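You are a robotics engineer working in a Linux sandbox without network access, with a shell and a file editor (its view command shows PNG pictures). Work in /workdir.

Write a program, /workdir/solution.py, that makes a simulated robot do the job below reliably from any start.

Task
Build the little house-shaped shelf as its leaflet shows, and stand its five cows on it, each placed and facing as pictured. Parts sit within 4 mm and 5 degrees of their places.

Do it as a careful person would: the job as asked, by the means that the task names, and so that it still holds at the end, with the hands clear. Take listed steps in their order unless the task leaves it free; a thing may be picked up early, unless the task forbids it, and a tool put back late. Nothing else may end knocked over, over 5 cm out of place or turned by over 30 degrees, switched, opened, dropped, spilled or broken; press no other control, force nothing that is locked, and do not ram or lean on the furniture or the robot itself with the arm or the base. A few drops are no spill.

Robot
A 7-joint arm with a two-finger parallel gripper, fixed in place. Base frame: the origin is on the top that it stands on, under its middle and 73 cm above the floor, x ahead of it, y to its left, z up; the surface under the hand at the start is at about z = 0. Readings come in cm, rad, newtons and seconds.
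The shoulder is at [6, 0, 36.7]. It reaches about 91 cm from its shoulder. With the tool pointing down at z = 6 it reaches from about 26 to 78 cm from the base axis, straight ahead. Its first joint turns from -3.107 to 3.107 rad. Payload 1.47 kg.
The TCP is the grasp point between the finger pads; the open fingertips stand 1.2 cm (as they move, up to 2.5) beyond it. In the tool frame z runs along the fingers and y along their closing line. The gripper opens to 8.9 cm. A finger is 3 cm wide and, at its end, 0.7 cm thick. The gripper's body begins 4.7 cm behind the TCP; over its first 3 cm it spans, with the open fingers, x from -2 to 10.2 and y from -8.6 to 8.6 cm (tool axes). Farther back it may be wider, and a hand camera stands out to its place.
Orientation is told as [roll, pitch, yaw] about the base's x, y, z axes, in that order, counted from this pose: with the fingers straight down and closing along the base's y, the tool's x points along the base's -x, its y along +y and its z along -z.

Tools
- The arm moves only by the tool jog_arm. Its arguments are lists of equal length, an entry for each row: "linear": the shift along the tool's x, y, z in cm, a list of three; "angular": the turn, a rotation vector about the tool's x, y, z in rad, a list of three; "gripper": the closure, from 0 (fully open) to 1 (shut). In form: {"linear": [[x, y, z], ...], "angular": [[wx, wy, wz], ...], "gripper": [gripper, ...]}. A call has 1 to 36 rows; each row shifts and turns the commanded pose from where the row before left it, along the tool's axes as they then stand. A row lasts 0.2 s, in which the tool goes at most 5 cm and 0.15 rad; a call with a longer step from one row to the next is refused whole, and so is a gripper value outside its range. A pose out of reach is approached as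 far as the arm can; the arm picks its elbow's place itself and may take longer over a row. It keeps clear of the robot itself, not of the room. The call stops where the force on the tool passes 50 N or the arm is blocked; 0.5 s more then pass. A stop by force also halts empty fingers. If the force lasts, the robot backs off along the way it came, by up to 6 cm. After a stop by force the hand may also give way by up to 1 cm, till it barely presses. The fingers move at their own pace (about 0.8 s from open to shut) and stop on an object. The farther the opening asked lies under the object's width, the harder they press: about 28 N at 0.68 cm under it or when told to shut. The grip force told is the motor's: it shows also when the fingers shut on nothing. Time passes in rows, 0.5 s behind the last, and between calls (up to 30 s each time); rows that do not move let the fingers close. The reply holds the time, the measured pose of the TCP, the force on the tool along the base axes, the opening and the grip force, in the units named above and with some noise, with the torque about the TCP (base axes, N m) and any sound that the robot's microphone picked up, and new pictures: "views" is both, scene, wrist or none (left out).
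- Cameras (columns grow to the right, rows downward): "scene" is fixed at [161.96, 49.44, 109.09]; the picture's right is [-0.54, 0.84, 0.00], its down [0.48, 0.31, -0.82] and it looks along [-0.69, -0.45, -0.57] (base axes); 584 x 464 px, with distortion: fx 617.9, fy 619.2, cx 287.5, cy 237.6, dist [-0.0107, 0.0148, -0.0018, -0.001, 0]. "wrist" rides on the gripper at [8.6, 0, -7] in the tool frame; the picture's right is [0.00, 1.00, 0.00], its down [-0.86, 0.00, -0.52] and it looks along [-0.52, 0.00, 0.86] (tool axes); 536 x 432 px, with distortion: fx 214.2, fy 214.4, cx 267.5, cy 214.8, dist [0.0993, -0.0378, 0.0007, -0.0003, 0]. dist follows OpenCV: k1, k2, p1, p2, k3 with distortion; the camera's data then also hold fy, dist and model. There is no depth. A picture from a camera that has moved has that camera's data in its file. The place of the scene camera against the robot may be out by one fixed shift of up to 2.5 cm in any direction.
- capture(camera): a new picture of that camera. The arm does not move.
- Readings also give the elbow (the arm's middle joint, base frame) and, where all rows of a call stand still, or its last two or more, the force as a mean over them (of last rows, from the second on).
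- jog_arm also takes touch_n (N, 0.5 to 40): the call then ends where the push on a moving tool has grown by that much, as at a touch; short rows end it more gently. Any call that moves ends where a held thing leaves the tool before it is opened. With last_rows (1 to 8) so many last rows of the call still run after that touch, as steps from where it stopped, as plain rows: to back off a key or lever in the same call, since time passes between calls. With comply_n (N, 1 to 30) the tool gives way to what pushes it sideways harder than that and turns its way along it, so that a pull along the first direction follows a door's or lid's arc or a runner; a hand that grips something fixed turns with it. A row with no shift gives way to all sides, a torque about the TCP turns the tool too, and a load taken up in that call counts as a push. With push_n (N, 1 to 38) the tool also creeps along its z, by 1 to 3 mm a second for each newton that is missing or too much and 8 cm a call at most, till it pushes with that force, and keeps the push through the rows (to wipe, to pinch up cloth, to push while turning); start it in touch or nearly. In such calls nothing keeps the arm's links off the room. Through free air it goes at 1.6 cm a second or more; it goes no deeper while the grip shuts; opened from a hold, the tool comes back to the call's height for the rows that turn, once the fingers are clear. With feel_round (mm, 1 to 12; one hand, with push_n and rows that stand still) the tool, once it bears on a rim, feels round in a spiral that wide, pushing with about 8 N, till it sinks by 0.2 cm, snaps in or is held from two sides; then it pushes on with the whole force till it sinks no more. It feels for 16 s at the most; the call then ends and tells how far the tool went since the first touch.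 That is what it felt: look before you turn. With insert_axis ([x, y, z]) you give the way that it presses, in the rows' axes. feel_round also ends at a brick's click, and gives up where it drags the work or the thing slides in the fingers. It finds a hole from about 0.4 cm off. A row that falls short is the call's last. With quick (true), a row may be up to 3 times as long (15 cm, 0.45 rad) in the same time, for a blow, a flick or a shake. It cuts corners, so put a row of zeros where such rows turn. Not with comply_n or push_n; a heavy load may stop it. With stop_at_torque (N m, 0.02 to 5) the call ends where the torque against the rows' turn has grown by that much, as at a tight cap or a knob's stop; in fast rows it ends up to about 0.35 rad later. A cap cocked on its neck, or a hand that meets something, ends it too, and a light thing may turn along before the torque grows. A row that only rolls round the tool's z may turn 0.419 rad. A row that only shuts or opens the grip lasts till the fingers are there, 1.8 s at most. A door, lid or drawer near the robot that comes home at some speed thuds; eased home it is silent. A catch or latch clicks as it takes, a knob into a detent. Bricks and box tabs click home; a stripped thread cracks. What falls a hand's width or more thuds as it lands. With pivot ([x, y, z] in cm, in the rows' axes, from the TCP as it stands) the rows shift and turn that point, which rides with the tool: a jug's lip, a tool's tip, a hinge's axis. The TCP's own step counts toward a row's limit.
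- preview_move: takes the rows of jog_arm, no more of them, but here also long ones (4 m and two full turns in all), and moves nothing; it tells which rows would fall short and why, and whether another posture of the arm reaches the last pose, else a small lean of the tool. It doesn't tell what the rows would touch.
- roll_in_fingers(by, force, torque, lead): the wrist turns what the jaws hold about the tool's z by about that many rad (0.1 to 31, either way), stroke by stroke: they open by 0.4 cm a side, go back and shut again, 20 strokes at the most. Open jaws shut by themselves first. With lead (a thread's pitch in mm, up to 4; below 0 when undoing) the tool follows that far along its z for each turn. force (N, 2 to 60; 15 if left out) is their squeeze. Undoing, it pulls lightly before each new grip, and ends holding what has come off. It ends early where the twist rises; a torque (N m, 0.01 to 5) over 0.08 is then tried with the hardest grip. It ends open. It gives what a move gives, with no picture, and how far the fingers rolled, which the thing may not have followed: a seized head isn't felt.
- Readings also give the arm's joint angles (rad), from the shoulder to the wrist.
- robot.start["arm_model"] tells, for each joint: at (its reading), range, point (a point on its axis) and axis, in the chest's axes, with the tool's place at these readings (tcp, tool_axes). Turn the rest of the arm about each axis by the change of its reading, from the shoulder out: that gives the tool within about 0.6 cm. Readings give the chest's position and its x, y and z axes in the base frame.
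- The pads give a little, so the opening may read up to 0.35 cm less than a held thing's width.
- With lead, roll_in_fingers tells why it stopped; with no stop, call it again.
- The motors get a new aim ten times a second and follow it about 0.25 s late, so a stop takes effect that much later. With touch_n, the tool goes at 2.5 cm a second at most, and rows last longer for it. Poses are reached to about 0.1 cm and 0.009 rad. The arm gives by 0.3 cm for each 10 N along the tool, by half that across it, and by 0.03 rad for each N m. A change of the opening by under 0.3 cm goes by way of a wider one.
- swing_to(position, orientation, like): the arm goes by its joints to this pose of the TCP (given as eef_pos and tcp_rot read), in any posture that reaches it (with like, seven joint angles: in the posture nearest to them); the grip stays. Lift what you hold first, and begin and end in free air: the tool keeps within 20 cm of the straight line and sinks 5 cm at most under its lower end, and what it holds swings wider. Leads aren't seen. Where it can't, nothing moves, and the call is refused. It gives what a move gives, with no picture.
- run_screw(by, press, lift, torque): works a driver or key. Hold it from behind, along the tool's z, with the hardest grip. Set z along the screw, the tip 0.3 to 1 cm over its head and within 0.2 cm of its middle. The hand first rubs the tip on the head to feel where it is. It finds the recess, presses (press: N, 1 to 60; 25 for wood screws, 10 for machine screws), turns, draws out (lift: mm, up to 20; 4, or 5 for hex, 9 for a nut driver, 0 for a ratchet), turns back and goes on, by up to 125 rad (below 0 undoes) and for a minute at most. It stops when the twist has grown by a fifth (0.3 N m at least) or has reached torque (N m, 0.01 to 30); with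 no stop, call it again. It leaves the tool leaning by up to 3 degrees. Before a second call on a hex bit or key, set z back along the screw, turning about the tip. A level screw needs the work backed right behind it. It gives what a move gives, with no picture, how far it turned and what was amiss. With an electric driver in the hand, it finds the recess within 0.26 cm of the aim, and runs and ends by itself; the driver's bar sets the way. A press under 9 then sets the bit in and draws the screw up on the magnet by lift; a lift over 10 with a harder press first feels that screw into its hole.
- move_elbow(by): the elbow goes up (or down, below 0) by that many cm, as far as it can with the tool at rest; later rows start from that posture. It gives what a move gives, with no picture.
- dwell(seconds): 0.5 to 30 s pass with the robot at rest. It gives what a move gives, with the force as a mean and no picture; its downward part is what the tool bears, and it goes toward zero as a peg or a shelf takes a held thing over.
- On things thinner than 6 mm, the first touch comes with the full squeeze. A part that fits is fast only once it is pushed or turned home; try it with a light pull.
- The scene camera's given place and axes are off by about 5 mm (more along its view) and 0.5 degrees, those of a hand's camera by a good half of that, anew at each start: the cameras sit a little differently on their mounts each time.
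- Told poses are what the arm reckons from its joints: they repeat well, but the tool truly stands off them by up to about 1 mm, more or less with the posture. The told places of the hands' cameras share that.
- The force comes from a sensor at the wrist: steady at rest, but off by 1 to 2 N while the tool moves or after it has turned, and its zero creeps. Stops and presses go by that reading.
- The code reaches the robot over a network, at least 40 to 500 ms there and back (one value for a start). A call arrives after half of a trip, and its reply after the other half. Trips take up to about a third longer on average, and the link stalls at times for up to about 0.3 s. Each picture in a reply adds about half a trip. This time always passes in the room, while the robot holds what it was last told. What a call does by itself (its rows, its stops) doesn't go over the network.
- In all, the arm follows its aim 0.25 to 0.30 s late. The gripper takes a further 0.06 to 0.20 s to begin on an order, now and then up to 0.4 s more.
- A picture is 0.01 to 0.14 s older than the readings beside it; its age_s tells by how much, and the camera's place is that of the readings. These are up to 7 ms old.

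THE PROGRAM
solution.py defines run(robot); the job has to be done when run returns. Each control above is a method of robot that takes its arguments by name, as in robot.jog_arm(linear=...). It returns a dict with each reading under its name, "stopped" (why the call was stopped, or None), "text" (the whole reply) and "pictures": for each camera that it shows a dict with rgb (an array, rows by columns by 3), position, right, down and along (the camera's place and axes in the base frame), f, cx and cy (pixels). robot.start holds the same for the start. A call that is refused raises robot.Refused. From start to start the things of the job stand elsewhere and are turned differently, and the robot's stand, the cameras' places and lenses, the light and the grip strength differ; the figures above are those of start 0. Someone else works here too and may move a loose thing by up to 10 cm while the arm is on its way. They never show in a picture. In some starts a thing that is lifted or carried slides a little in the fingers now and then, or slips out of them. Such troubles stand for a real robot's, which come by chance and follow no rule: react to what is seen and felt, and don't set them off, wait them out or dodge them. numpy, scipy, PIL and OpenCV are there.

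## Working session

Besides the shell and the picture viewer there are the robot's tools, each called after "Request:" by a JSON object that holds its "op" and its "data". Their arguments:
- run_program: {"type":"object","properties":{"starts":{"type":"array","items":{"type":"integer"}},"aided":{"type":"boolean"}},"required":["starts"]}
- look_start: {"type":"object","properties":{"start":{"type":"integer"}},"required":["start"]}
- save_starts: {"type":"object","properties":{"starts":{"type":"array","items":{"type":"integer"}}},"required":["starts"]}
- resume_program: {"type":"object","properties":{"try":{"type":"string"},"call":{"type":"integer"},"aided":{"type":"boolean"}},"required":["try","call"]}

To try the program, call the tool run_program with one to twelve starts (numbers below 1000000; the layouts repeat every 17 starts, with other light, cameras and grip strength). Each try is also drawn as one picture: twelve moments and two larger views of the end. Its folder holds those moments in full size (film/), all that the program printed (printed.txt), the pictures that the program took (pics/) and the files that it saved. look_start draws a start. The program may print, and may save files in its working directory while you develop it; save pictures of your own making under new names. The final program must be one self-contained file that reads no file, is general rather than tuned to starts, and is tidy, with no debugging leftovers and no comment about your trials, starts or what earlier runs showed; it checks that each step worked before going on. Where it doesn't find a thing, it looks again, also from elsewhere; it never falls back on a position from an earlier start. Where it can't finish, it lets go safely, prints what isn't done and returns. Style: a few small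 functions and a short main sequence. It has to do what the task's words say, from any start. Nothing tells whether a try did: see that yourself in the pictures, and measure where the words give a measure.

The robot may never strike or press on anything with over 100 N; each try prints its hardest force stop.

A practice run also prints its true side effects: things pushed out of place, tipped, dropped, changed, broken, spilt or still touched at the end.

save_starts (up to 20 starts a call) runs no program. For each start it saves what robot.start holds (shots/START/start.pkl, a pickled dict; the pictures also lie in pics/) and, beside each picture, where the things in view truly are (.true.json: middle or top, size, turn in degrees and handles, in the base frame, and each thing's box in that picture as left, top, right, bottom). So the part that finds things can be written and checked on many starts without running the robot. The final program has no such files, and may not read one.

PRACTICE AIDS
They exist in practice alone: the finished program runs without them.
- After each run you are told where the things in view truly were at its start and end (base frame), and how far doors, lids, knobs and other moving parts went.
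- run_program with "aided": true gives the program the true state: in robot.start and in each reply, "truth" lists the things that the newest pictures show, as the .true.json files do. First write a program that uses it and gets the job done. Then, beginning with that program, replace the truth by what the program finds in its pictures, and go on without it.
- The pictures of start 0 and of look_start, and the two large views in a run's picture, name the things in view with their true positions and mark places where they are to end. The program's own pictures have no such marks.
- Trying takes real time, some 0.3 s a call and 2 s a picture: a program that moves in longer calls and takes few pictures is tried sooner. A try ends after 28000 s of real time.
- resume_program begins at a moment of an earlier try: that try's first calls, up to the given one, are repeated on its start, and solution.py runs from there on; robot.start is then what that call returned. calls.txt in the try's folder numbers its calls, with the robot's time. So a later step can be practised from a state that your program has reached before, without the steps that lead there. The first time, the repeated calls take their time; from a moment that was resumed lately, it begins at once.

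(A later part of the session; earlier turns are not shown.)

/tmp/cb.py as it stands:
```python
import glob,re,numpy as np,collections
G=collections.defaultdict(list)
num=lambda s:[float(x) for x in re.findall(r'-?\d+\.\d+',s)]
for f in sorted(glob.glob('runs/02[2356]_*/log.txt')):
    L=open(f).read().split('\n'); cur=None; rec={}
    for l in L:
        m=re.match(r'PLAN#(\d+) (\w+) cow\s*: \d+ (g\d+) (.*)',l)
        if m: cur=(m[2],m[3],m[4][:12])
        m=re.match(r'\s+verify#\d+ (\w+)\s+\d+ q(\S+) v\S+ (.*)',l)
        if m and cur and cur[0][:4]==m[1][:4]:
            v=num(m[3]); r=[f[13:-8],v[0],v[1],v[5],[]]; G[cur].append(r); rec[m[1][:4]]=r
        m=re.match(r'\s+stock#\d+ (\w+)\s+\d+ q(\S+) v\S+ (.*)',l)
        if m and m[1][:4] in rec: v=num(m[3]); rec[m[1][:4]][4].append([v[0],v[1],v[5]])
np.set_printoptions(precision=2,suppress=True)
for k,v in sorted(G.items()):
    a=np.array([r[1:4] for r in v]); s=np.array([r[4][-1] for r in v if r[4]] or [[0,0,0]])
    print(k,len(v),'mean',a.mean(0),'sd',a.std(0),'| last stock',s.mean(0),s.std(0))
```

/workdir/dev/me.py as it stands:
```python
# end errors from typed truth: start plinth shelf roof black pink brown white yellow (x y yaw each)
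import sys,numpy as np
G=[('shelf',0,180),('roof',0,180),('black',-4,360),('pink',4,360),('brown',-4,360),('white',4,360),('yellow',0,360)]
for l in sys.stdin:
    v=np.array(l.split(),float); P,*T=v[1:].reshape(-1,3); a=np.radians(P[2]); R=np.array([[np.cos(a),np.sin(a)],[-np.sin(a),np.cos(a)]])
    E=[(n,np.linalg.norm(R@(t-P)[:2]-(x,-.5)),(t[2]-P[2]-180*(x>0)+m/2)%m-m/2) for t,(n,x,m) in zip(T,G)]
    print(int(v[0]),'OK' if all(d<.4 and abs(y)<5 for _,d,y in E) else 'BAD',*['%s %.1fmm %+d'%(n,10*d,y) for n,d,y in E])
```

View /workdir/v/a.png

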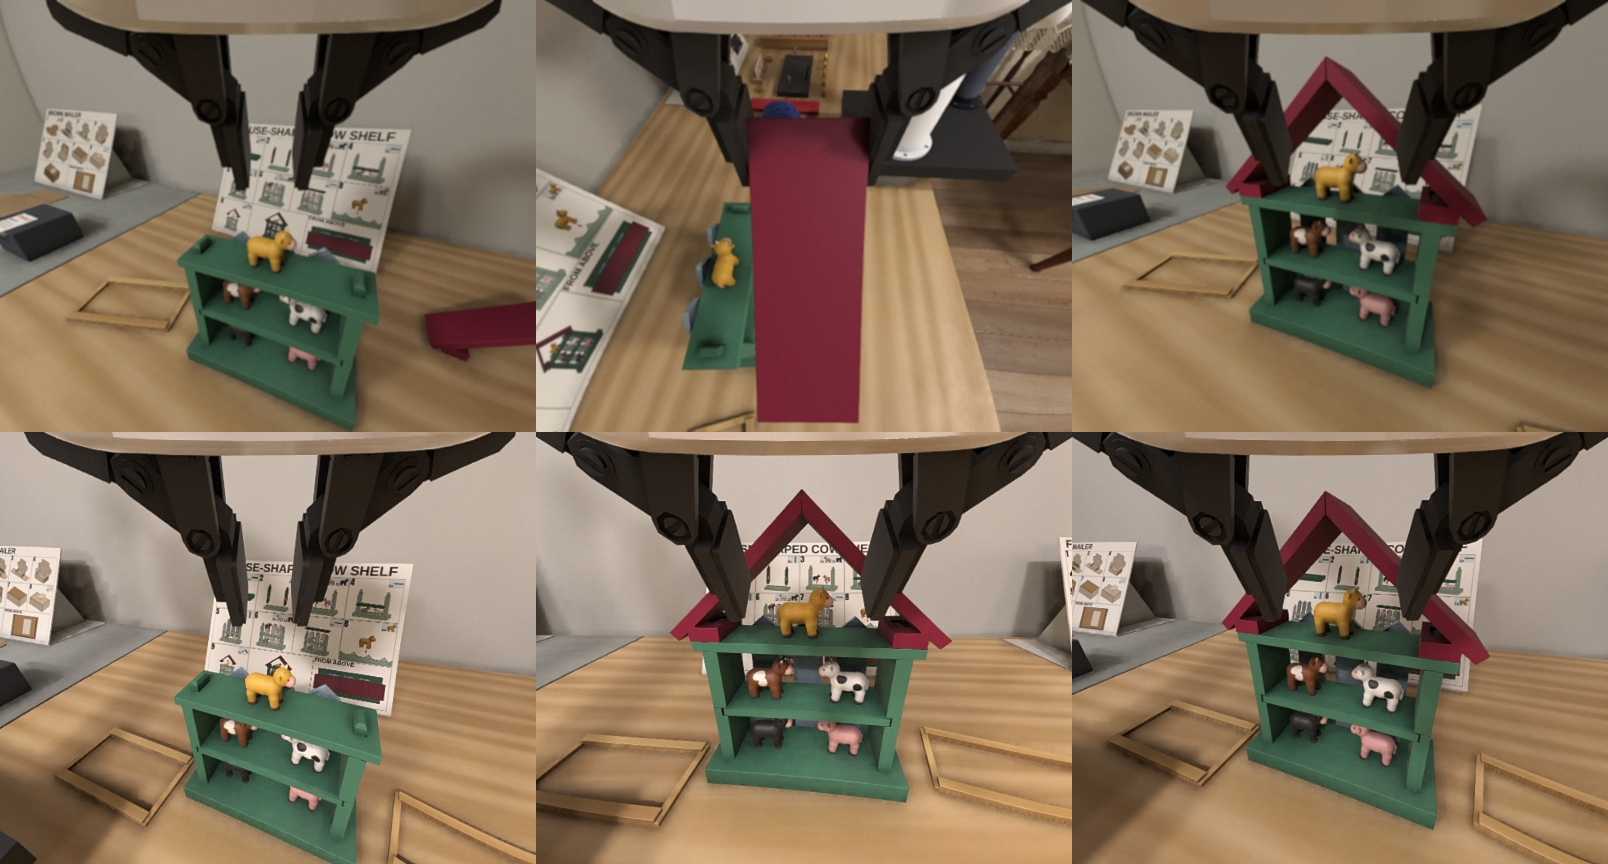

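```bash
cd /workdir; sh mk.sh; cat dev/hook.py; cat dev/rg.sh dev/sb.sh; cat dev/tw.py dev/cb.py dev/tr.py
```

```text
# ================= dev hook
import builtins, pickle, traceback, time
LOG=open('log.txt','w'); np.set_printoptions(suppress=True,linewidth=200)
def print(*a): builtins.print(*a,file=LOG,flush=True)
def fm(v,n=2): return '('+' '.join('%.*f'%(n,x) for x in v)+')'
def show(A,B): return fm((A-B)[:3,3])+fm(np.degrees(Rotation.from_matrix((A@inv(B))[:3,:3]).as_rotvec()),1)
class Spy:
    def __init__(s,r): s.r=r; s.start=r.start; s.Refused=r.Refused; s.n=0; s.b=None; s.said={}
    def __getattr__(s,name):
        def f(**k):
            try: r=getattr(s.r,name)(**k)
            except s.Refused as e: print('  REFUSED#%d'%s.n,name,e,k.get('like') and fm(k['like'],1)); raise
            s.n+=1; b=s.b
            if 'eef_pos' in r:
                F=np.array(r['wrist_force'])@(b.plinth.place[:3,:3] if b.plinth.place is not None else np.eye(3))
                print('    #%d'%s.n,name[:3],len(k.get('linear',())),' '.join(f'{a[:5]}={v}' for a,v in k.items() if a not in('linear','angular','gripper','position','orientation','like','insert_axis')),'t%.0f'%r['clock'],fm(r['eef_pos']),'F'+fm(F,1),'w',r['width'],r['grasp_force'],'q'+fm(r['joint angles'],1),(r['stopped'] or '').split(': the force on the tool changed')[0],[l for l in r['text'].split('\n') if l[:5] not in('clock','eef_p','tcp_r','wrist','mean ','momen','width','grasp','joint','elbow','chest','stopp','')] or '')
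            if r.get('pictures'):
                pickle.dump((r,[(p.place,p.home) for p in b.parts],b.mount,b.parts.index(b.held) if b.held else None,b.in_hand,[(p.kind.name) for p in b.parts]),open('r%03d.pkl'%s.n,'wb'))
                tr=r.get('truth') or []; P=[t for t in tr if t['name']=='green plinth']
                for t in tr if P and b.plinth.place is not None else []:
                    c=(np.array(t['centre'])-P[0]['centre'])@b.plinth.place[:3,:3]+(0,0,1.1)
                    if abs(c[0])<11 and abs(c[1])<5:
                        m=(fm(c,1) if t is not P[0] else fm(t['centre'],1),(t['yaw']-P[0]['yaw']+45)%90-45,t['tilt']); key=(t['name'],round(c[0]/4))
                        if s.said.get(key)!=m: print('      TRUE',t['name'],*m); s.said[key]=m
            return r
        return f
def wrap(o,name,after):
    f=o[name] if isinstance(o,dict) else getattr(o,name)
    def g(*a,**k):
        r=f(*a,**k)
        try: after(r,*a,**k)
        except Exception as e: print('HOOKERR',name,e)
        return r
    o.__setitem__(name,g) if isinstance(o,dict) else setattr(o,name,g)
wrap(Bench,'__init__',lambda r,b,robot:setattr(robot,'b',b))
wrap(globals(),'survey',lambda r,b:print('SURVEY',b.mount.round(4),[(p.kind.name[:5],fm(p.place[:3,3],1)) for p in b.parts]))
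wrap(Bench,'check',lambda m,b,p,v:(m.quality<.45<m.in_view or p is b.cur) and print('  check#%d'%b.arm.robot.n,p.kind.name[:6],'q%.2f v%.2f c%.2f'%m[1:],show(inv(b.plinth.place)@m.place,inv(b.plinth.place)@p.place)))
wrap(Bench,'inspect',lambda m,b,p,v:print('  %s#%d'%('verify' if p.home is None else 'stock',b.arm.robot.n),p.kind.name[:5],b.parts.index(p),'q%.2f v%.2f'%m[1:3],show(inv(b.plinth.place)@m.place,inv(b.plinth.place)@p.place)))
_find=Bench.find
def find_(b,p,v,mid,r,fallen=False):
    old=p.place; ok=_find(b,p,v,mid,r,fallen)
    if b.bare is None and ok: return ok
    m=p.place is not None and refine(b.quarry(p,v)[0],p.place,b.quarry(p,v)[1],SEATED,spans=(2,))
    print('  find#%d'%b.arm.robot.n,p.kind.name[:6],ok,'FALLEN'*fallen,m and 'q%.2f v%.2f'%m[1:3],m and (show(p.place,old) if old is not None and not fallen else fm(p.place[:3,3],1)+fm(Rotation.from_matrix(p.place[:3,:3]).as_euler('ZYX',degrees=True),0)),[(t['centre'],t['yaw'],t['tilt']) for t in b.arm.reply.get('truth',[]) if p.kind.name in t['name'] and (fallen or not ok)] or '')
    return ok
Bench.find=find_
_fp=Bench.follow_plinth
def fp_(b,views):
    old=b.plinth.place
    try: return _fp(b,views)
    finally:
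        k,S=b.quarry(b.plinth,views); m=refine(k,b.plinth.place,S,[.001]*6,spans=(2,))
        if m.quality<.6 or not near(b.plinth.place,old,.12,.6): print('  house#%d'%b.arm.robot.n,'q%.2f v%.2f'%m[1:3],show(inv(old)@b.plinth.place,pose()))
Bench.follow_plinth=fp_
wrap(globals(),'refit_hold',lambda r,b,v,p:(r[0].quality<.8 or not near(r[0].place,r[1].place,.15,1)) and print('  hold#%d'%b.arm.robot.n,'q%.2f/%.2f v%.2f'%(r[0].quality,*r[1][1:3]),show(inv(b.plinth.place)@r[1].place,inv(b.plinth.place)@b.arm.tool@b.in_hand)))
wrap(globals(),'push_back',lambda r,b,s:print('PLAN#%d straighten shelf'%b.arm.robot.n))
wrap(globals(),'straighten',lambda r,b,s:print('PLAN#%d straighten'%b.arm.robot.n))
wrap(globals(),'plan',lambda m,b,s,f:print('PLAN#%d ACCEPT CORRECT'%b.arm.robot.n) if m is None else (setattr(b,'cur',m.part),print('PLAN#%d'%b.arm.robot.n,s.kind.name,':',b.parts.index(m.part),'g%d'%m.part.kind.grasps.index(m.grasp) if m.grasp.width else 'DRAG','home' if m.action is mount else 'CORRECT' if m.action is correct else 'park'+fm(m.goal[:3,3],0))))
wrap(Fitting,'push',lambda r,f,h,*a:print('  push#%d to %.2f at'%(f.arm.robot.n,h),fm(f.position,3),'TOUCH'*bool(f.arm.reply['stopped'])))
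Bench.cur=None; SPY=[]
_run=run
def run(robot):
    SPY[:]=[Spy(robot)]
    try: _run(SPY[0])
    except Exception: print(traceback.format_exc()); builtins.print(traceback.format_exc()[-300:])
# rg.sh 015s0 from to : log between call numbers
awk -v a=$2 -v b=$3 '/^    #/{n=substr($1,2)+0} n>=a&&n<=b' runs/$(echo $1 | sed s/s/_start/)/log.txt | awk -v all=${4:-0} 'all||!/^    #/ || /stopped|\[/' | sed -e 's/; the commanded pose is now the measured one//; s/q([^)]*)//; s/views=wrist/V/; s/stopped in row/st/' -e 's/grooved side board/side/;s/pointed back slat/slat/;s/little //;s/sliding shelf board/shelf/;s/^ *//; s/\([ (-]\)0\.\([0-9]\)/\1.\2/g' | cut -c1-170
# setbacks with the plan before each
for d in "$@"; do echo -n "${d#runs/}: "; grep -e '^PLAN' -e '^Setback' -e Error $d/log.txt | grep -B1 --no-group-separator -e '^Setback' -e Error -e straighten -e DRAG -e CORRECT| sed -e 's/^PLAN//; s/ board//g; s/ cow//g; s/^Setback: \(the \)\?/!/; s/ : /:/; s/park(.*/P/; s/ home//' | cut -c1-42 | uniq -c | sed 's/^ *1 //; s/^ *\([0-9]*\) /\1x /' | tr '\n' '|' | cut -c1-${W:-600}; echo; done
# verify of cows vs truth
import sys,re; A=sys.argv[1:]; __name__='x'
exec(open('dev/ov.py').read()); np.set_printoptions(suppress=True,precision=2,linewidth=200)
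R={}
for d in A:
    ns=sorted(int(f.split('/r')[-1][:-4]) for f in glob.glob(d+'/r[0-9]*.pkl'))
    for n,name,i in re.findall(r'verify#(\d+) (black|pink|brown|white|yello) +(\d+)',open(d+'/log.txt').read()):
        n=int(n); V=[]
        for k in ns[ns.index(n)-1:ns.index(n)+1]:
            b,r=state(d,k); b.arm.rows=lambda *a,**k:None; V.append(b.view())
        b.follow_plinth(V); p=b.parts[int(i)]; p.place=b.plinth.place@[s for s in STEPS if s.kind is p.kind][0].homes[0]
        m=b.inspect(p,V); T={t['name']:t for t in r['truth']}; t=T.get('little '+p.kind.name); P=T['green plinth']
        if not t: continue
        c=(np.array(t['centre'])-P['centre'])@b.plinth.place[:3,:3]; L=inv(b.plinth.place)@m.place
        R.setdefault(name,[]).append([m.quality,*(L[:2,3]-c[:2]),(np.degrees(np.arctan2(L[1,0],L[0,0]))-t['yaw']+P['yaw']+180)%360-180])
for k,v in R.items(): v=np.array(v); print(k,len(v),'qmin %.2f'%v[:,0].min(),'mean',v.mean(0),'sd',v.std(0))
import numpy as np,re
np.set_printoptions(precision=2,suppress=True)
num=lambda s:[float(x) for x in re.findall(r'-?\d+\.\d+',s)]
T={n:[] for n in('black','pink','brown','white','yello')}
w=lambda a,m=360:(a+m/2)%m-m/2
for l in open('dev/ends.txt'):
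    r,s,*v=l.split(); v=np.array(v,float).reshape(-1,3)
    yaw=v[0,2]+np.mean([0,0,w(v[1,2]-v[0,2],180),w(v[2,2]-v[0,2],180)]); c,si=np.cos(np.radians(yaw)),np.sin(np.radians(yaw)); R=np.array([[c,-si],[si,c]])
    o=(v[0,:2]+R@(0,-.5)+v[2,:2])/2
    try: L=open(f'runs/{r}_start{s}/log.txt').read()
    except OSError: L=''
    for n,p,x,a in zip(T,v[3:],(-4,4,-4,4,0),(0,180,0,180,0)):
        d=(R.T@(p[:2]-o)-(x,0))
        m=re.findall(r'verify#\d+ '+n+r'.*? v\S+ (.*)',L); m=num(m[-1]) if m else [np.nan]*6
        T[n].append([*d,w(p[2]-yaw-a),m[0],m[1],m[5]])
for n,a in T.items():
    a=np.array(a); e=a[:,3:]-a[:,:3]; print(n,'true',a[:,:3].mean(0),a[:,:3].std(0),'max %.2f'%np.hypot(*a[:,:2].T).max(),' measured-true',np.nanmean(e,0),np.nanstd(e,0))
# tr.py 020s54:641:slat  truth of things at a picture
import sys,pickle
for a in sys.argv[1:]:
    d,n,k=a.split(':'); r=pickle.load(open('runs/%s/r%03d.pkl'%(d.replace('s','_start'),int(n)),'rb'))[0]
    print(a,[(t['centre'],t['yaw'],t['tilt']) for t in r['truth'] if k in t['name'] and t['centre'][2]<9])
```

Request:
{"op": "run_program", "data": {"starts": [160,164], "aided": true}}

```text
start 160: the program ran to its end; ended at 1871 s after 824 calls; force stops 0; side effects: none; picture: runs/029_start160/film.png
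truly, at the start (base frame, cm): green plinth middle [28.6, -31.0, 1.1], turned -94.0 degrees; grooved side board middle [26.6, -4.1, 1.7], turned 174.0 degrees; grooved side board middle [25.7, -13.1, 1.7], turned 174.0 degrees; pointed back slat middle [28.4, -49.5, 1.3], turned -106.0 degrees; pointed back slat middle [26.5, -56.0, 1.3], turned -106.0 degrees; pointed back slat middle [24.6, -62.4, 1.3], turned -106.0 degrees; sliding shelf board middle [12.7, -32.0, 0.5], turned 74.0 degrees; slotted top board middle [42.3, -6.0, 0.5], turned -94.0 degrees; gable roof middle [42.6, -60.5, 5.6], turned -89.0 degrees; little black cow middle [40.4, -32.4, 2.4], turned 36.0 degrees; little pink cow middle [40.1, -20.7, 2.4], turned 8.0 degrees; little brown cow middle [54.2, -55.2, 2.4], turned 57.0 degrees; little white cow middle [50.7, 0.5, 2.4], turned -62.0 degrees; little yellow cow middle [21.8, 8.4, 2.4], turned -170.0 degrees; pine batten frame middle [26.2, -55.9, 0.5], turned -106.0 degrees; cow shelf leaflet middle [58.1, -29.1, 13.3], turned -90.0 degrees
truly, at the end (base frame, cm): green plinth middle [28.7, -31.0, 1.1], turned -94.0 degrees; grooved side board middle [27.5, -39.7, 9.4], turned 86.0 degrees; grooved side board middle [28.9, -22.2, 9.4], turned -94.0 degrees; pointed back slat middle [32.0, -26.0, 9.3], turned 86.0 degrees; pointed back slat middle [31.2, -36.4, 9.3], turned 86.0 degrees; pointed back slat middle [31.6, -31.2, 9.3], turned 86.0 degrees; sliding shelf board middle [28.3, -31.0, 9.1], turned 85.0 degrees; slotted top board middle [28.2, -31.0, 16.5], turned -94.0 degrees; gable roof middle [28.2, -30.9, 22.6], turned 86.0 degrees; little black cow middle [28.5, -26.8, 4.6], turned -95.0 degrees; little pink cow middle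 [27.8, -34.9, 4.6], turned 84.0 degrees; little brown cow middle [28.7, -26.7, 12.0], turned -92.0 degrees; little white cow middle [27.9, -34.9, 12.0], turned 85.0 degrees; little yellow cow middle [28.1, -30.9, 19.4], turned -94.0 degrees; pine batten frame middle [26.1, -56.2, 0.5], turned -106.0 degrees; pine batten frame middle [25.9, -8.6, 0.5], turned -96.0 degrees

start 164: the program ran to its end; ended at 1516 s after 662 calls; force stops 0; side effects: none; picture: runs/029_start164/film.png
truly, at the start (base frame, cm): green plinth middle [40.2, 29.3, 1.1], turned 10.0 degrees; grooved side board middle [11.8, 28.7, 1.7], turned -95.0 degrees; grooved side board middle [20.8, 27.9, 1.7], turned -95.0 degrees; pointed back slat middle [60.8, 23.4, 1.3], turned -7.0 degrees; pointed back slat middle [67.5, 22.6, 1.3], turned -7.0 degrees; pointed back slat middle [74.1, 21.7, 1.3], turned -7.0 degrees; sliding shelf board middle [43.3, 8.4, 0.5], turned 42.0 degrees; slotted top board middle [-1.3, 28.0, 0.5], turned 90.0 degrees; gable roof middle [66.2, 45.5, 5.6], turned -3.0 degrees; little black cow middle [41.4, 42.5, 2.4], turned -63.0 degrees; little pink cow middle [26.4, 45.6, 2.4], turned -71.0 degrees; little brown cow middle [50.2, 41.0, 2.4], turned -109.0 degrees; little white cow middle [33.4, 40.8, 2.4], turned 98.0 degrees; little yellow cow middle [33.7, 47.5, 2.4], turned 24.0 degrees
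truly, at the end (base frame, cm): green plinth middle [40.2, 29.3, 1.1], turned 10.0 degrees; grooved side board middle [31.6, 27.3, 9.4], turned 10.0 degrees; grooved side board middle [49.0, 30.3, 9.4], turned -170.0 degrees; pointed back slat middle [34.6, 31.3, 9.3], turned -170.0 degrees; pointed back slat middle [44.8, 33.1, 9.3], turned -170.0 degrees; pointed back slat middle [39.7, 32.2, 9.3], turned -170.0 degrees; sliding shelf board middle [40.3, 28.9, 9.1], turned 9.0 degrees; slotted top board middle [40.3, 28.9, 16.5], turned 10.0 degrees; gable roof middle [40.2, 28.8, 22.6], turned -170.0 degrees; little black cow middle [36.3, 28.0, 4.6], turned 11.0 degrees; little pink cow middle [44.3, 29.4, 4.6], turned -169.0 degrees; little brown cow middle [36.3, 28.1, 12.0], turned 12.0 degrees; little white cow middle [44.1, 29.5, 12.0], turned -170.0 degrees; little yellow cow middle [40.3, 28.8, 19.4], turned 10.0 degrees; pine batten frame middle [68.0, 22.2, 0.5], turned -7.0 degrees
```

```bash
cd /workdir; W=900 sh dev/sb.sh runs/029_*; python dev/me.py <<E
160 28.7 -31.0 -94 28.3 -31.0 85 28.2 -30.9 86 28.5 -26.8 -95 27.8 -34.9 84 28.7 -26.7 -92 27.9 -34.9 85 28.1 -30.9 -94
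164 40.2 29.3 10 40.3 28.9 9 40.2 28.8 -170 36.3 28.0 11 44.3 29.4 -169 36.3 28.1 12 44.1 29.5 -170 40.3 28.8 10
E
grep -E "(verify|stock)#[0-9]+ (black|brown)|TRUE little (black|brown)|TRUE green" runs/029_start160/log.txt | cut -c1-120; sed -n 264,295p src/a_geom.py
```

```text
029_start160: #146 pink:11 g4|!pink is not where it was|#357 slat:9 g1|#412 straighten|#423 straighten|#423 brown:2 g0 P|#460 straighten|#524 white:13 g0 P|!part slipped out of the fingers|#686 yellow:10 g13 P|2x !arm falls short|

029_start164: #335 slat:9 g1|#389 straighten|#486 top:5 g5|!top is not where it was|#512 top:5 g5|!top is not where it was|

160 OK shelf 1.0mm -1 roof 0.7mm +0 black 1.8mm -1 pink 1.3mm -2 brown 3.5mm +2 white 0.6mm -1 yellow 1.2mm +0
164 OK shelf 0.9mm -1 roof 0.9mm +0 black 1.2mm +1 pink 1.3mm +1 brown 0.5mm +2 white 1.3mm +0 yellow 0.2mm +0
      TRUE green plinth (28.6 -31.0 1.1) 0.0 0
      TRUE little black cow (-2.1 0.6 22.7) 11.0 23
      TRUE little black cow (-4.2 -0.4 4.6) -1.0 0
  verify#146 black 14 q0.90 v1.00 (-0.10 0.04 -0.05)(0.0 -0.2 0.5)
  stock#168 black 14 q0.83 v1.00 (-0.12 0.05 -0.02)(-0.2 0.0 -0.9)
      TRUE little black cow (-4.2 -0.5 4.6) -1.0 0
      TRUE little black cow (-4.2 -0.4 4.6) -1.0 0
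      TRUE little black cow (-4.2 -0.5 4.6) -1.0 0
      TRUE little black cow (-4.2 -0.4 4.6) -1.0 0
      TRUE green plinth (28.7 -31.0 1.1) 0.0 0
      TRUE little black cow (-4.2 -0.6 4.6) -1.0 0
      TRUE little black cow (-4.2 -0.5 4.6) -1.0 0
      TRUE green plinth (28.6 -31.0 1.1) 0.0 0
      TRUE little black cow (-4.2 -0.4 4.6) -1.0 0
  stock#400 black 14 q0.90 v0.46 (-0.13 -0.01 -0.08)(-0.1 -0.3 0.6)
  stock#447 black 14 q0.90 v0.47 (-0.09 -0.01 -0.07)(-0.3 -0.3 1.1)
  stock#484 black 14 q0.88 v0.47 (-0.10 0.01 -0.06)(-0.3 -0.3 -0.0)
      TRUE little brown cow (-4.3 -0.7 23.5) 0.0 13
      TRUE little brown cow (-4.3 -0.4 12.0) 2.0 0
  verify#520 brown 12 q0.90 v1.00 (-0.25 0.09 0.03)(-0.2 0.4 1.7)
  stock#524 brown 12 q0.94 v1.00 (-0.28 0.13 -0.02)(0.1 0.3 1.6)
  stock#524 black 14 q0.87 v0.48 (-0.12 0.03 -0.07)(-0.2 -0.2 -0.1)
  stock#566 brown 12 q0.91 v1.00 (-0.29 0.16 -0.03)(0.1 0.2 1.5)
  stock#566 black 14 q0.87 v0.49 (-0.08 0.04 -0.09)(-0.3 -0.2 -0.0)
  stock#591 brown 12 q0.89 v1.00 (-0.28 0.14 -0.00)(0.3 0.4 2.5)
  stock#591 black 14 q0.87 v0.47 (-0.11 0.01 -0.08)(-0.2 -0.3 -0.1)
  stock#610 brown 12 q0.91 v1.00 (-0.27 0.13 -0.01)(0.4 0.6 2.5)
  stock#610 black 14 q0.90 v0.47 (-0.13 0.03 -0.08)(-0.2 -0.4 0.5)
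  stock#643 brown 12 q0.89 v1.00 (-0.27 0.13 -0.01)(0.1 0.3 1.8)
  stock#643 black 14 q0.90 v0.45 (-0.12 0.03 -0.07)(-0.2 -0.4 1.0)
      TRUE little brown cow (-4.3 -0.3 12.0) 2.0 0
      TRUE little brown cow (-4.3 -0.2 12.0) 2.0 1
      TRUE green plinth (28.7 -31.0 1.1) 0.0 0
      TRUE little black cow (-4.2 -0.5 4.6) -1.0 0
      TRUE little brown cow (-4.3 -0.3 12.0) 2.0 0
      TRUE little brown cow (-4.3 -0.4 12.0) 2.0 0
  stock#686 brown 12 q0.88 v0.60 (-0.31 0.10 0.02)(0.1 0.1 0.4)
  stock#686 black 14 q0.87 v0.48 (-0.10 -0.02 -0.05)(-0.3 -0.1 -0.3)
  stock#728 brown 12 q0.88 v0.63 (-0.30 0.11 0.02)(0.3 0.2 0.2)
  stock#728 black 14 q0.89 v0.48 (-0.11 0.02 -0.07)(-0.1 -0.2 -0.3)
  stock#765 brown 12 q0.90 v0.60 (-0.30 0.06 0.03)(-0.0 0.0 -0.0)
  stock#765 black 14 q0.90 v0.48 (-0.11 0.01 -0.09)(-0.3 -0.3 -0.2)
      TRUE little brown cow (-4.4 -0.4 12.0) 2.0 0
      TRUE little brown cow (-4.3 -0.4 12.0) 2.0 0
  stock#808 brown 12 q0.83 v0.95 (-0.30 0.12 0.01)(0.1 0.3 1.8)
  stock#808 black 14 q0.91 v0.62 (-0.05 -0.10 -0.02)(-0.3 -0.8 1.2)
WALL = [box((12, 16), both(60), (59, 60))]

Fit = namedtuple("Fit", "lead_in axes depth caught aim stride tries room")
Step = namedtuple("Step", "kind homes fit")


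def step(kind, fit, x, y, z, yaws, pitch=0):
    """A part's place on the plinth, in each of the turns that look alike."""
    return Step(kind, [pose(x, y, z, yaw, pitch) for yaw in yaws], fit)


# How a part goes in: from the lead-in point, against the z of the axes, and so deep. It is caught in its
# opening when only so much is left. The tries at the opening spread from the aim by the stride along x and y.
# Room is what the hand needs around it.
MORTISE = Fit((0, 0, 4.5), pose(), 1.6, 0.8, (0, 0), (0.12, 0.07), 16, 0.25)
SLOT = Fit((0, 1, 3), pose(), 1.6, 0.8, (0, 0), (0.03, 0.05), 16, 0.1)
GROOVES = Fit((0, 0, 8), pose(roll=90), 5.6, 4.8, (0, 0.06), (0.07, 0.1), 8, 1)
TENONS = Fit((0, 0, 3.5), pose(), 2.2, 1.3, (0, 0), (0.15, 0.15), 7, 0.1)
TENON_ENDS = Fit((0, 0, 2.5), pose(), 1.2, 0.45, (0, 0), (0.15, 0.15), 8, 0.25)
STANDING = Fit((0, 0, 1.5), pose(), 0, 2, (0, 0), (0, 0), 0, 0.27)

STEPS = [step(SIDE, MORTISE, -8.8, -0.5, 9.4, [180], -90), step(SIDE, MORTISE, 8.8, -0.5, 9.4, [0], -90),
         step(BLACK, STANDING, -4.05, -0.55, 4.59, [-1]), step(PINK, STANDING, 4.05, -0.5, 4.59, [179]),
         step(SHELF, GROOVES, 0, -0.5, 9.1, [0, 180]),
         *[step(SLAT, SLOT, x, 2.95, 9.4, [90, -90], -90) for x in (-5.2, 5.2, 0)],
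         step(BROWN, STANDING, -4.03, -0.55, 11.95, [0]), step(WHITE, STANDING, 4.03, -0.55, 11.95, [179.5]),
         step(TOP, TENONS, 0, -0.5, 16.5, [0, 180]),
         step(YELLOW, STANDING, -0.05, -0.57, 19.39, [0]),
         step(ROOF, TENON_ENDS, 0, -0.5, 17, [0, 180])]
```

```bash
cd /workdir; sh dev/rg.sh 029s160 505 524 1; grep -n "_PLACED" src/*.py | cut -c1-200; grep -c CORRECT runs/02[1-9]*/log.txt | grep -v ':0' | tr '\n' ' '
```

```text
#505 jog 1  t1184 (27.88 -25.98 14.26) F(.3 .1 -.7) w 2.03 21.0   
#506 jog 1  t1185 (27.88 -25.97 14.25) F(.2 .0 -.6) w 2.03 20.8   
#507 jog 1  t1186 (27.87 -25.83 14.23) F(.1 .1 -.6) w 2.03 21.0   
#508 jog 6 touch=4 t1188 (27.89 -25.86 13.82) F(.1 .0 .5) w 2.03 20.5  st 6 
push#508 to -.10 at (-.059 .032 .050) TOUCH
#509 jog 4  t1190 (27.90 -25.85 13.82) F(.1 .0 .1) w 2.55 .0   
#510 jog 10  t1193 (27.85 -25.81 18.31) F(.1 .1 .0) w 2.55 .0   
#511 jog 8  t1195 (27.82 -25.83 23.31) F(-.0 .1 .1) w 2.55 .0   
#512 swi 0  t1197 (27.17 -25.93 23.26) F(-.0 .1 .8) w 2.55 .1   
#513 swi 0  t1200 (26.77 -26.20 23.65) F(-.1 -.2 .8) w 2.55 .2   
#514 swi 0  t1202 (26.76 -26.57 24.31) F(.0 -.5 .1) w 2.55 .2   
#515 swi 0  t1204 (27.24 -26.78 25.19) F(-.1 -.6 -.7) w 2.55 .2   
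#516 swi 0  t1206 (28.11 -26.84 26.17) F(-.1 -.0 -1.9) w 2.55 .0   
#517 jog 1 V t1207 (28.12 -26.83 26.14) F(-.1 -.1 -1.7) w 2.55 .1   
TRUE brown cow (-4.3 -.4 12.0) 2.0 0
#518 swi 0  t1210 (24.25 -27.18 24.54) F(.1 -.2 -1.4) w 2.55 .1   
#519 swi 0  t1211 (21.38 -28.71 24.20) F(-.4 -.4 -1.2) w 2.55 .0   
#520 jog 1 V t1212 (21.39 -28.74 24.23) F(-.5 -.2 -.9) w 2.55 .1   
verify#520 brown 12 q0.90 v1.00 (-.25 .09 .03)(-.2 .4 1.7)
#521 swi 0  t1215 (21.75 -27.78 25.40) F(-.1 .1 -1.8) w 2.55 .0   
#522 jog 1 V t1216 (21.79 -27.77 25.37) F(.1 .3 -1.7) w 2.55 .1   
TRUE shelf (.0 -.3 9.1) -1.0 0
#523 swi 0  t1218 (21.34 -32.97 25.35) F(-.4 -.1 -1.0) w 2.55 .1   
#524 jog 1 V t1219 (21.37 -32.96 25.37) F(-.3 -.2 -1.0) w 2.55 .1   
stock#524 side  3 q0.91 v0.41 (.01 -.01 .02)(.1 -.1 .4)
stock#524 side  4 q0.99 v0.51 (.01 -.01 .02)(.1 .0 -.5)
stock#524 shelf 6 q0.97 v0.23 (.00 .13 .02)(.1 .0 -.4)
stock#524 slat 7 q0.85 v0.44 (.02 -.02 -.04)(.1 .0 -.0)
stock#524 slat 8 q0.89 v0.50 (.02 -.05 -.00)(.4 .1 .0)
stock#524 slat 9 q0.93 v0.45 (.01 -.05 -.01)(.3 .1 -.0)
stock#524 pink  11 q0.91 v0.47 (-.03 -.12 .01)(.2 -.3 -.6)
stock#524 brown 12 q0.94 v1.00 (-.28 .13 -.02)(.1 .3 1.6)
stock#524 black 14 q0.87 v0.48 (-.12 .03 -.07)(-.2 -.2 -.1)
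PLAN#524 white cow : 13 g0 park(14 -27 2)
src/d_bench.py:6:WELL_PLACED, FAIRLY_PLACED, BARELY_PLACED = (0.27, 3.7), (0.32, 4.2), (0.37, 4.7)
src/d_bench.py:272:                self.is_home(part, WELL_PLACED)
src/d_plan.py:156:                if (move := correcting_move(bench, step, part, failed)) or bench.is_home(part, BARELY_PLACED):
src/e_skill.py:290:    fitting.finish(WELL_PLACED)
src/e_skill.py:304:    fitting.finish(FAIRLY_PLACED)
runs/021_start55/log.txt:1 runs/021_start61/log.txt:1 runs/022_start87/log.txt:2 runs/023_start106/log.txt:1 runs/026_start143/log.txt:1 runs/026_start144/log.txt:1 runs/026_start145/log.txt:1 runs/026_start146/log.txt:1 
```

```bash
cd /workdir; sed -n 1,318p src/e_skill.py
```

```text
# ---------------------------------------------------------------- handling

def approach(bench, part, grasp, opening):
    """Goes to just over the part and makes sure that it is still there. Returns the shift from the grasp up to there."""
    planned, tool = part.place, part.place @ grasp.tool
    under = part.points[norm(part.points[:, :2] - tool[:2, 3], axis=1) < 6]
    hover = way_out(tool, under[:, 2].max() + 1.5 - hand_at(part, grasp)[:, 2].min())
    bench.travel(hover @ tool, opening)
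    view = bench.view()
    bench.notice_changes(view)
    part.astray = not bench.find(part, [view], planned[:3, 3], 12) or not near(planned, part.place, 1, 10)
    if part.astray:
        raise Mishap(f"the {part.kind.name} is not where it was")
    return hover


def grip(bench, part, grasp, hover):
    """Comes in from the side of the shift hover and shuts the fingers on the part."""
    arm, tool = bench.arm, part.place @ grasp.tool
    arm.go(hover @ tool)
    part.astray, bench.escape = True, hover
    if arm.line(tool, 0.4, touch_n=6) and not near(arm.tool, tool, 0.3, 2):
        raise Setback(f"the fingers met something beside the {part.kind.name}")
    arm.open(0)
    if abs(arm.opening - grasp.width) > 0.5 + grasp.doubt:
        raise Setback(f"the {part.kind.name} is not properly between the fingers")
    if not part.kind.is_cow:
        part.place = bench.check(part, [bench.view()]).place
    bench.held, bench.grasp, bench.in_hand, arm.held_width = part, grasp, inv(arm.tool) @ part.place, arm.opening


def draw_out(bench):
    """Draws the held part from under the robot's plate, or a cow from where it would roll away for good if it fell."""
    arm, part, heights = bench.arm, bench.held, bench.heights(ROOMY)
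    body = np.vstack([hand_skin(arm.opening), apply(bench.in_hand, part.kind.skin)])
    tools = np.array([level_shift(length, yaw) @ arm.aim for length, yaw in product(range(15), range(0, 360, 30))])
    clear = np.array([above(heights, tool, body) for tool in tools]) & arm.solve(tools, arm.joints)[1]
    if gap(part.points, bench.fixtures) < 1:
        arm.go(tools[clear.argmax()], 0.5)
    elif part.kind.is_cow:
        all_the_way = (clear & bench.can_reach(tools, arm.opening, heights)).reshape(15, -1).cumprod(axis=0).ravel()
        costs = bench.peril(tools[:, :2, 3]) + 0.4 * norm((tools - arm.aim)[:, :2, 3], axis=1)
        arm.go(tools[np.where(all_the_way, costs, np.inf).argmin()])


def pick(bench, part, grasp):
    grip(bench, part, grasp, approach(bench, part, grasp, grasp.width + PLAY_AT_PICKING))
    bench.arm.go(up(3, bench.arm.aim), 0.6)
    draw_out(bench)


def refit_hold(bench, view, sideways):
    """Two fits of the held part: nearly as it last sat, and as it may have slid between the pads."""
    kind, place, pads = bench.held.kind, bench.arm.tool @ bench.in_hand, bench.arm.tool @ pose(z=1.4)
    sights = bench.sights([view], bench.held)

    def fit(slip, give, pivot, spans):
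        return refine(kind, pads @ slip @ inv(pads) @ place, sights, (give, sideways, give, sideways / 8, pivot, sideways / 8), pads, spans)

    still = fit(pose(), 0.1 if kind is SIDE else 0.01, 0.03 if kind in (SIDE, SLAT) else 0.0005, (3, 2, 2))
    slid = fit(pose(), 0.1, 0.03, (6, 4, 2, 2))
    for x, z in ((0, 0), (0.6, 0.6), (-0.6, 0.6)):
        if slid.quality < 0.82:
            slid = best([slid] + [fit(pose(x, 0, z, pitch=pitch), 0.3, 0.1, (6, 4, 2, 2)) for pitch in range(-25, 26, 5)])
    return still, slid


def usable_at_house(bench, tools, opening):
    """Those poses of the tool that the empty hand gets to without touching the house."""
    return [tool for tool in compress(tools, bench.can_reach(tools, opening, bench.heights(1, bench.house())))
            if all(room(tool, opening, member.points) > 0.2 for member in bench.house())]


def straighten(bench, slat):
    """Nearly shuts the fingers around the tip of a leaning slat, so that it stands up again."""
    tools = [bench.plinth.place @ pose(*slat.home[:2, 3], 17.3 + fingertip(1), turn) @ DOWN for turn in (0, 180)]
    for tool in usable_at_house(bench, tools, 3.2)[:1]:
        bench.travel(up(2, tool), 3.2)
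        bench.arm.line(tool, 0.3, touch_n=5)
        for width in (2.4, 1.6, 0.9, 1.6, 3.2):
            bench.arm.open(width)
        bench.arm.go(up(3, tool))


def push_back(bench, shelf):
    """Pushes the shelf home with the back of a fingertip, after it has been shoved forward."""
    backward = shelf.place[:3, 1]
    tools = [shelf.place @ pose(y=-3.2, roll=roll) @ pose(0, -1.2, fingertip(1), turn) @ DOWN for roll, turn in product((50, 35, 20, 5), (0, 180))]
    for tool in usable_at_house(bench, tools, 1)[:1]:
        bench.travel(pose(*-1.5 * backward) @ tool, 1)
        bench.arm.line(pose(*0.28 * backward) @ tool, 0.1, touch_n=4)
        bench.arm.go(pose(*-3 * backward) @ tool, 0.5)


def let_go(bench, away):
    """Opens the fingers a little and takes them off the part by the given shift."""
    arm, part = bench.arm, bench.held
    part.place, bench.held = arm.tool @ bench.in_hand, None
    arm.open(max(bench.grasp.width, arm.held_width or 0) + PLAY_AT_RELEASE)
    arm.go(away @ arm.aim, 0.5)


def park(bench, place):
    """Puts the held part down."""
    arm, part, tool = bench.arm, bench.held, place @ bench.grasp.tool
    if not near(arm.aim, up(3, tool), 1, 5):
        bench.travel(up(4, tool))
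    arm.line(tool, 0.25, touch_n=5)
    let_go(bench, way_out(tool, 5))
    part.place = place
    part.astray = not bench.find(part, [bench.view()], place[:3, 3], 8) or not near(place, part.place, 1.5, 20)


def way_off(bench, fit):
    """The shift that takes the opened fingers off a mounted part."""
    return pose(*bench.plinth.place[:3, :3] @ SLOT.lead_in) if fit is SLOT else pose(z=4.5)


class Fitting:
    """Takes the held part to its home on the plinth."""

    def __init__(self, bench, step, home):
        self.bench, self.arm, self.part, self.grasp = bench, bench.arm, bench.held, bench.grasp
        self.fit, self.home, self.rest = step.fit, home, step.homes[0] if step.kind.is_cow else home
        lead = apply(inv(self.fit.axes) @ home, self.part.kind.skin)[:, 2]
        self.tip = np.r_[self.part.kind.skin[lead < lead.min() + 0.05].mean(axis=0), 1]

    @property
    def axes(self):
        """The fit's axes, at the place where the part's tip is to end."""
        return self.bench.plinth.place @ pose(*(self.home @ self.tip)[:3]) @ self.fit.axes

    @property
    def position(self):
        """Where the part's tip is in those axes."""
        return (inv(self.axes) @ self.arm.tool @ self.bench.in_hand @ self.tip)[:3]

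    def shift(self, way):
        return pose(*self.axes[:3, :3] @ way)

    def tool_for(self, position):
        return self.shift(position) @ self.bench.plinth.place @ self.home @ inv(self.bench.in_hand)

    def look(self):
        """Follows the house. Tells whether that worked, and the part still sits in the fingers as it did."""
        bench, view = self.bench, self.bench.view()
        if not self.part.kind.is_cow:
            still, slid = refit_hold(bench, view, 0.015)
            if slid.quality > still.quality + 0.15:
                return False
            bench.in_hand = inv(self.arm.tool) @ still.place
        return bench.follow_plinth([view])

    def measure(self):
        """Measures how a board sits in the fingers. This is done in front of the house, where it stands out from the table."""
        bench = self.bench
        stations = [pose(*bench.plinth.place[:3, :3] @ (x, y, 0)) @ self.tool_for((0, 0, self.fit.depth + 2))
                    for y, x in product((-10, -6, 0), (0, 5, -5))]
        bench.travel_over(stations[self.arm.solve(stations)[1].argmax()])
        view = bench.view()
        still, slid = refit_hold(bench, view, 0.08)
        match = slid if slid.quality > still.quality + 0.08 else still
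        if match.quality < SURE / 2:
            raise Setback(f"the {self.part.kind.name} has shifted too far in the fingers")
        bench.in_hand = inv(self.arm.tool) @ match.place
        bench.follow_plinth([view])
        if room_in_house(bench, self.home @ inv(bench.in_hand), self.grasp.width) < self.fit.room - 0.25:
            raise Mishap(f"as the {self.part.kind.name} now sits in the fingers, the hand does not fit into the house")

    def carry(self):
        """Takes the part to just before its opening."""
        bench, is_cow = self.bench, self.part.kind.is_cow
        for last in (False, False, True):
            if not is_cow:
                self.measure()
            bench.travel_over(self.tool_for(self.fit.lead_in))
            steady = self.look()
            if bench.plinth.astray:
                raise Mishap("the plinth is not where it was")
            if steady or last:
                goal = self.tool_for(self.fit.lead_in)
                self.arm.go(up(max(0, self.arm.aim[2, 3] - goal[2, 3]), goal))
                self.arm.go(goal)
                bench.escape = self.shift((0, 0, self.fit.depth + 1))
                self.arm.go(self.tool_for((0, 0, self.fit.depth + 1)), touch_n=10)
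                if is_cow or self.look() or last:
                    return

    def steer(self, position):
        """Brings the tip to a position, making up for what the arm falls short."""
        self.arm.go(self.tool_for(position), 0.3)
        for _ in range(3):
            if norm((position - self.position)[:2]) > 0.025:
                self.arm.go(self.shift(0.6 * (position - self.position)) @ self.arm.aim)

    def push(self, height, pace, force=4):
        """Goes straight in, down to that height or a touch."""
        self.arm.line(self.shift((0, 0, min(0, height - self.position[2]))) @ self.arm.aim, pace, touch_n=force)

    def is_caught(self):
        return self.position[2] < self.fit.caught + (0.18 if self.fit is GROOVES else 0.35)

    def slip(self, way):
        """Notes that the part sits otherwise in the fingers, by a shift in the fit's axes."""
        self.bench.in_hand = inv(self.arm.tool) @ self.shift(way) @ self.arm.tool @ self.bench.in_hand

    def bear_down(self):
        """Presses the shelf on the floor of its grooves, which holds the side boards upright."""
        self.arm.line(up(-0.3, self.arm.aim), 0.03, touch_n=4)
        self.arm.go(up(-0.08, self.arm.aim))

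    def enter(self):
        """Pushes the part some way in. Tells whether it went without meeting a rim, turning or taking the house along.

        A touch on the rim tells how far a slat's foot is from the camera, which a picture tells badly.
        """
        bench, house = self.bench, self.bench.plinth.place
        self.push(self.fit.caught, 0.06)
        if self.fit is SLOT and not self.is_caught():
            miss, ray = self.fit.depth - self.position[2], self.position - apply(inv(self.axes) @ self.arm.tool, [HAND_CAMERA])[0]
            self.slip(ray / ray[2] * (miss - np.clip(miss, -0.1, 0.04)))
        entered = self.is_caught() and (self.part.kind in (SIDE, SLAT) or self.look() and near(house, bench.plinth.place, 0.28, 1.5))
        if self.fit is not GROOVES or not entered:
            return entered
        self.bear_down()
        self.push(self.fit.caught - 1, 0.1, 10)
        return bench.follow_plinth([bench.view()]) and near(house, bench.plinth.place, 0.4, 2)

    def withdraw(self):
        """Draws the part clear of the house, and tells whether it still sits in the fingers as it did."""
        for _ in range(3):
            self.arm.go(self.shift((0, 0, 1.55 * self.fit.depth - self.position[2])) @ self.arm.aim, 0.3)
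            steady = self.look()
            if self.position[2] > self.fit.depth + 0.4:
                return steady
        let_go(self.bench, pose(z=4))
        raise Setback(f"the {self.part.kind.name} is stuck")

    def engage(self):
        """Tries spot after spot till the part goes in. Dragging it over the rim would take the plinth along."""
        for n in range(self.fit.tries):
            spot = self.fit.aim + pose(yaw=137.5 * n)[:2, 0] * self.fit.stride * max(0, n - 1) ** 0.5
            self.steer(np.r_[spot, self.fit.depth + (0.25 if n else 0.4)])
            if self.enter():
                return
            if not self.withdraw():
                self.carry()
        raise Setback(f"the {self.part.kind.name} does not go in")

    def slide(self):
        """Slides the shelf half in. Then one finger of the loosened grip pushes it home, so that it cannot bind."""
        self.push(2.2, 0.1, 10)
        self.arm.open(self.grasp.width + PLAY_AT_RELEASE)
        self.slip((0, 0, PLAY_AT_RELEASE / 2))
        self.bench.follow_plinth([self.bench.view()])
        self.push(0, 0.1)

    def verify(self, tolerance):
        """Measures where the part has come to rest. If it is off, the next move sets it right."""
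        bench, part = self.bench, self.part
        views = bench.look_at_house(self.home[:3, 3], 14, (160, 0), (200, -30))
        bench.follow_plinth(views)
        left = (inv(self.axes) @ part.place @ self.tip)[2] if self.fit is GROOVES else 0
        part.place = self.shift((0, 0, left)) @ bench.plinth.place @ self.rest
        match = bench.inspect(part, views)
        if match.quality < SURE * 0.6 and match.in_view > 0.15:
            raise Mishap(f"the {part.kind.name} did not stay where it was put")
        part.place, part.astray = match.place, False
        bench.is_home(part, tolerance)

    def finish(self, tolerance):
        """Takes the part the rest of the way, lets go and looks at how it sits."""
        if self.fit is STANDING:
            self.steer((0, 0, min(0.45, self.position[2])))
        elif not self.is_caught():
            self.engage()
        if self.fit is GROOVES:
            self.slide()
        else:
            self.push(-0.1, 0.1)
        self.bench.escape = way_off(self.bench, self.fit)
        let_go(self.bench, self.bench.escape)
        self.verify(tolerance)


def mount(bench, step, move):
    pick(bench, move.part, move.grasp)
    fitting = Fitting(bench, step, move.goal)
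    fitting.carry()
    fitting.finish(WELL_PLACED)


def correct(bench, step, move):
    """Takes a part again that is nearly in its place, and sets it right."""
    hover = way_off(bench, step.fit)
    bench.travel(hover @ move.part.place @ move.grasp.tool, move.grasp.width + 1.5 * PLAY_AT_RELEASE)
    grip(bench, move.part, move.grasp, hover)
    fitting = Fitting(bench, step, move.goal)
    if step.fit is GROOVES:
        fitting.bear_down()
    else:
        bench.arm.go(up(0.3, bench.arm.aim))
        fitting.steer((0, 0, fitting.position[2]))
    fitting.finish(FAIRLY_PLACED)


def put_aside(bench, _, move):
    pick(bench, move.part, move.grasp)
    park(bench, move.goal)


def drag(bench, _, move):
    """Presses the shut fingertips lightly on a part and draws it along the table."""
    arm, part, hover = bench.arm, move.part, approach(bench, move.part, move.grasp, 6)
    arm.open(0)
    part.astray, bench.escape = True, hover
    if not arm.line(up(-2.2, part.place @ move.grasp.tool), 0.1, touch_n=4):
        raise Setback(f"the fingers missed the {part.kind.name}")
```

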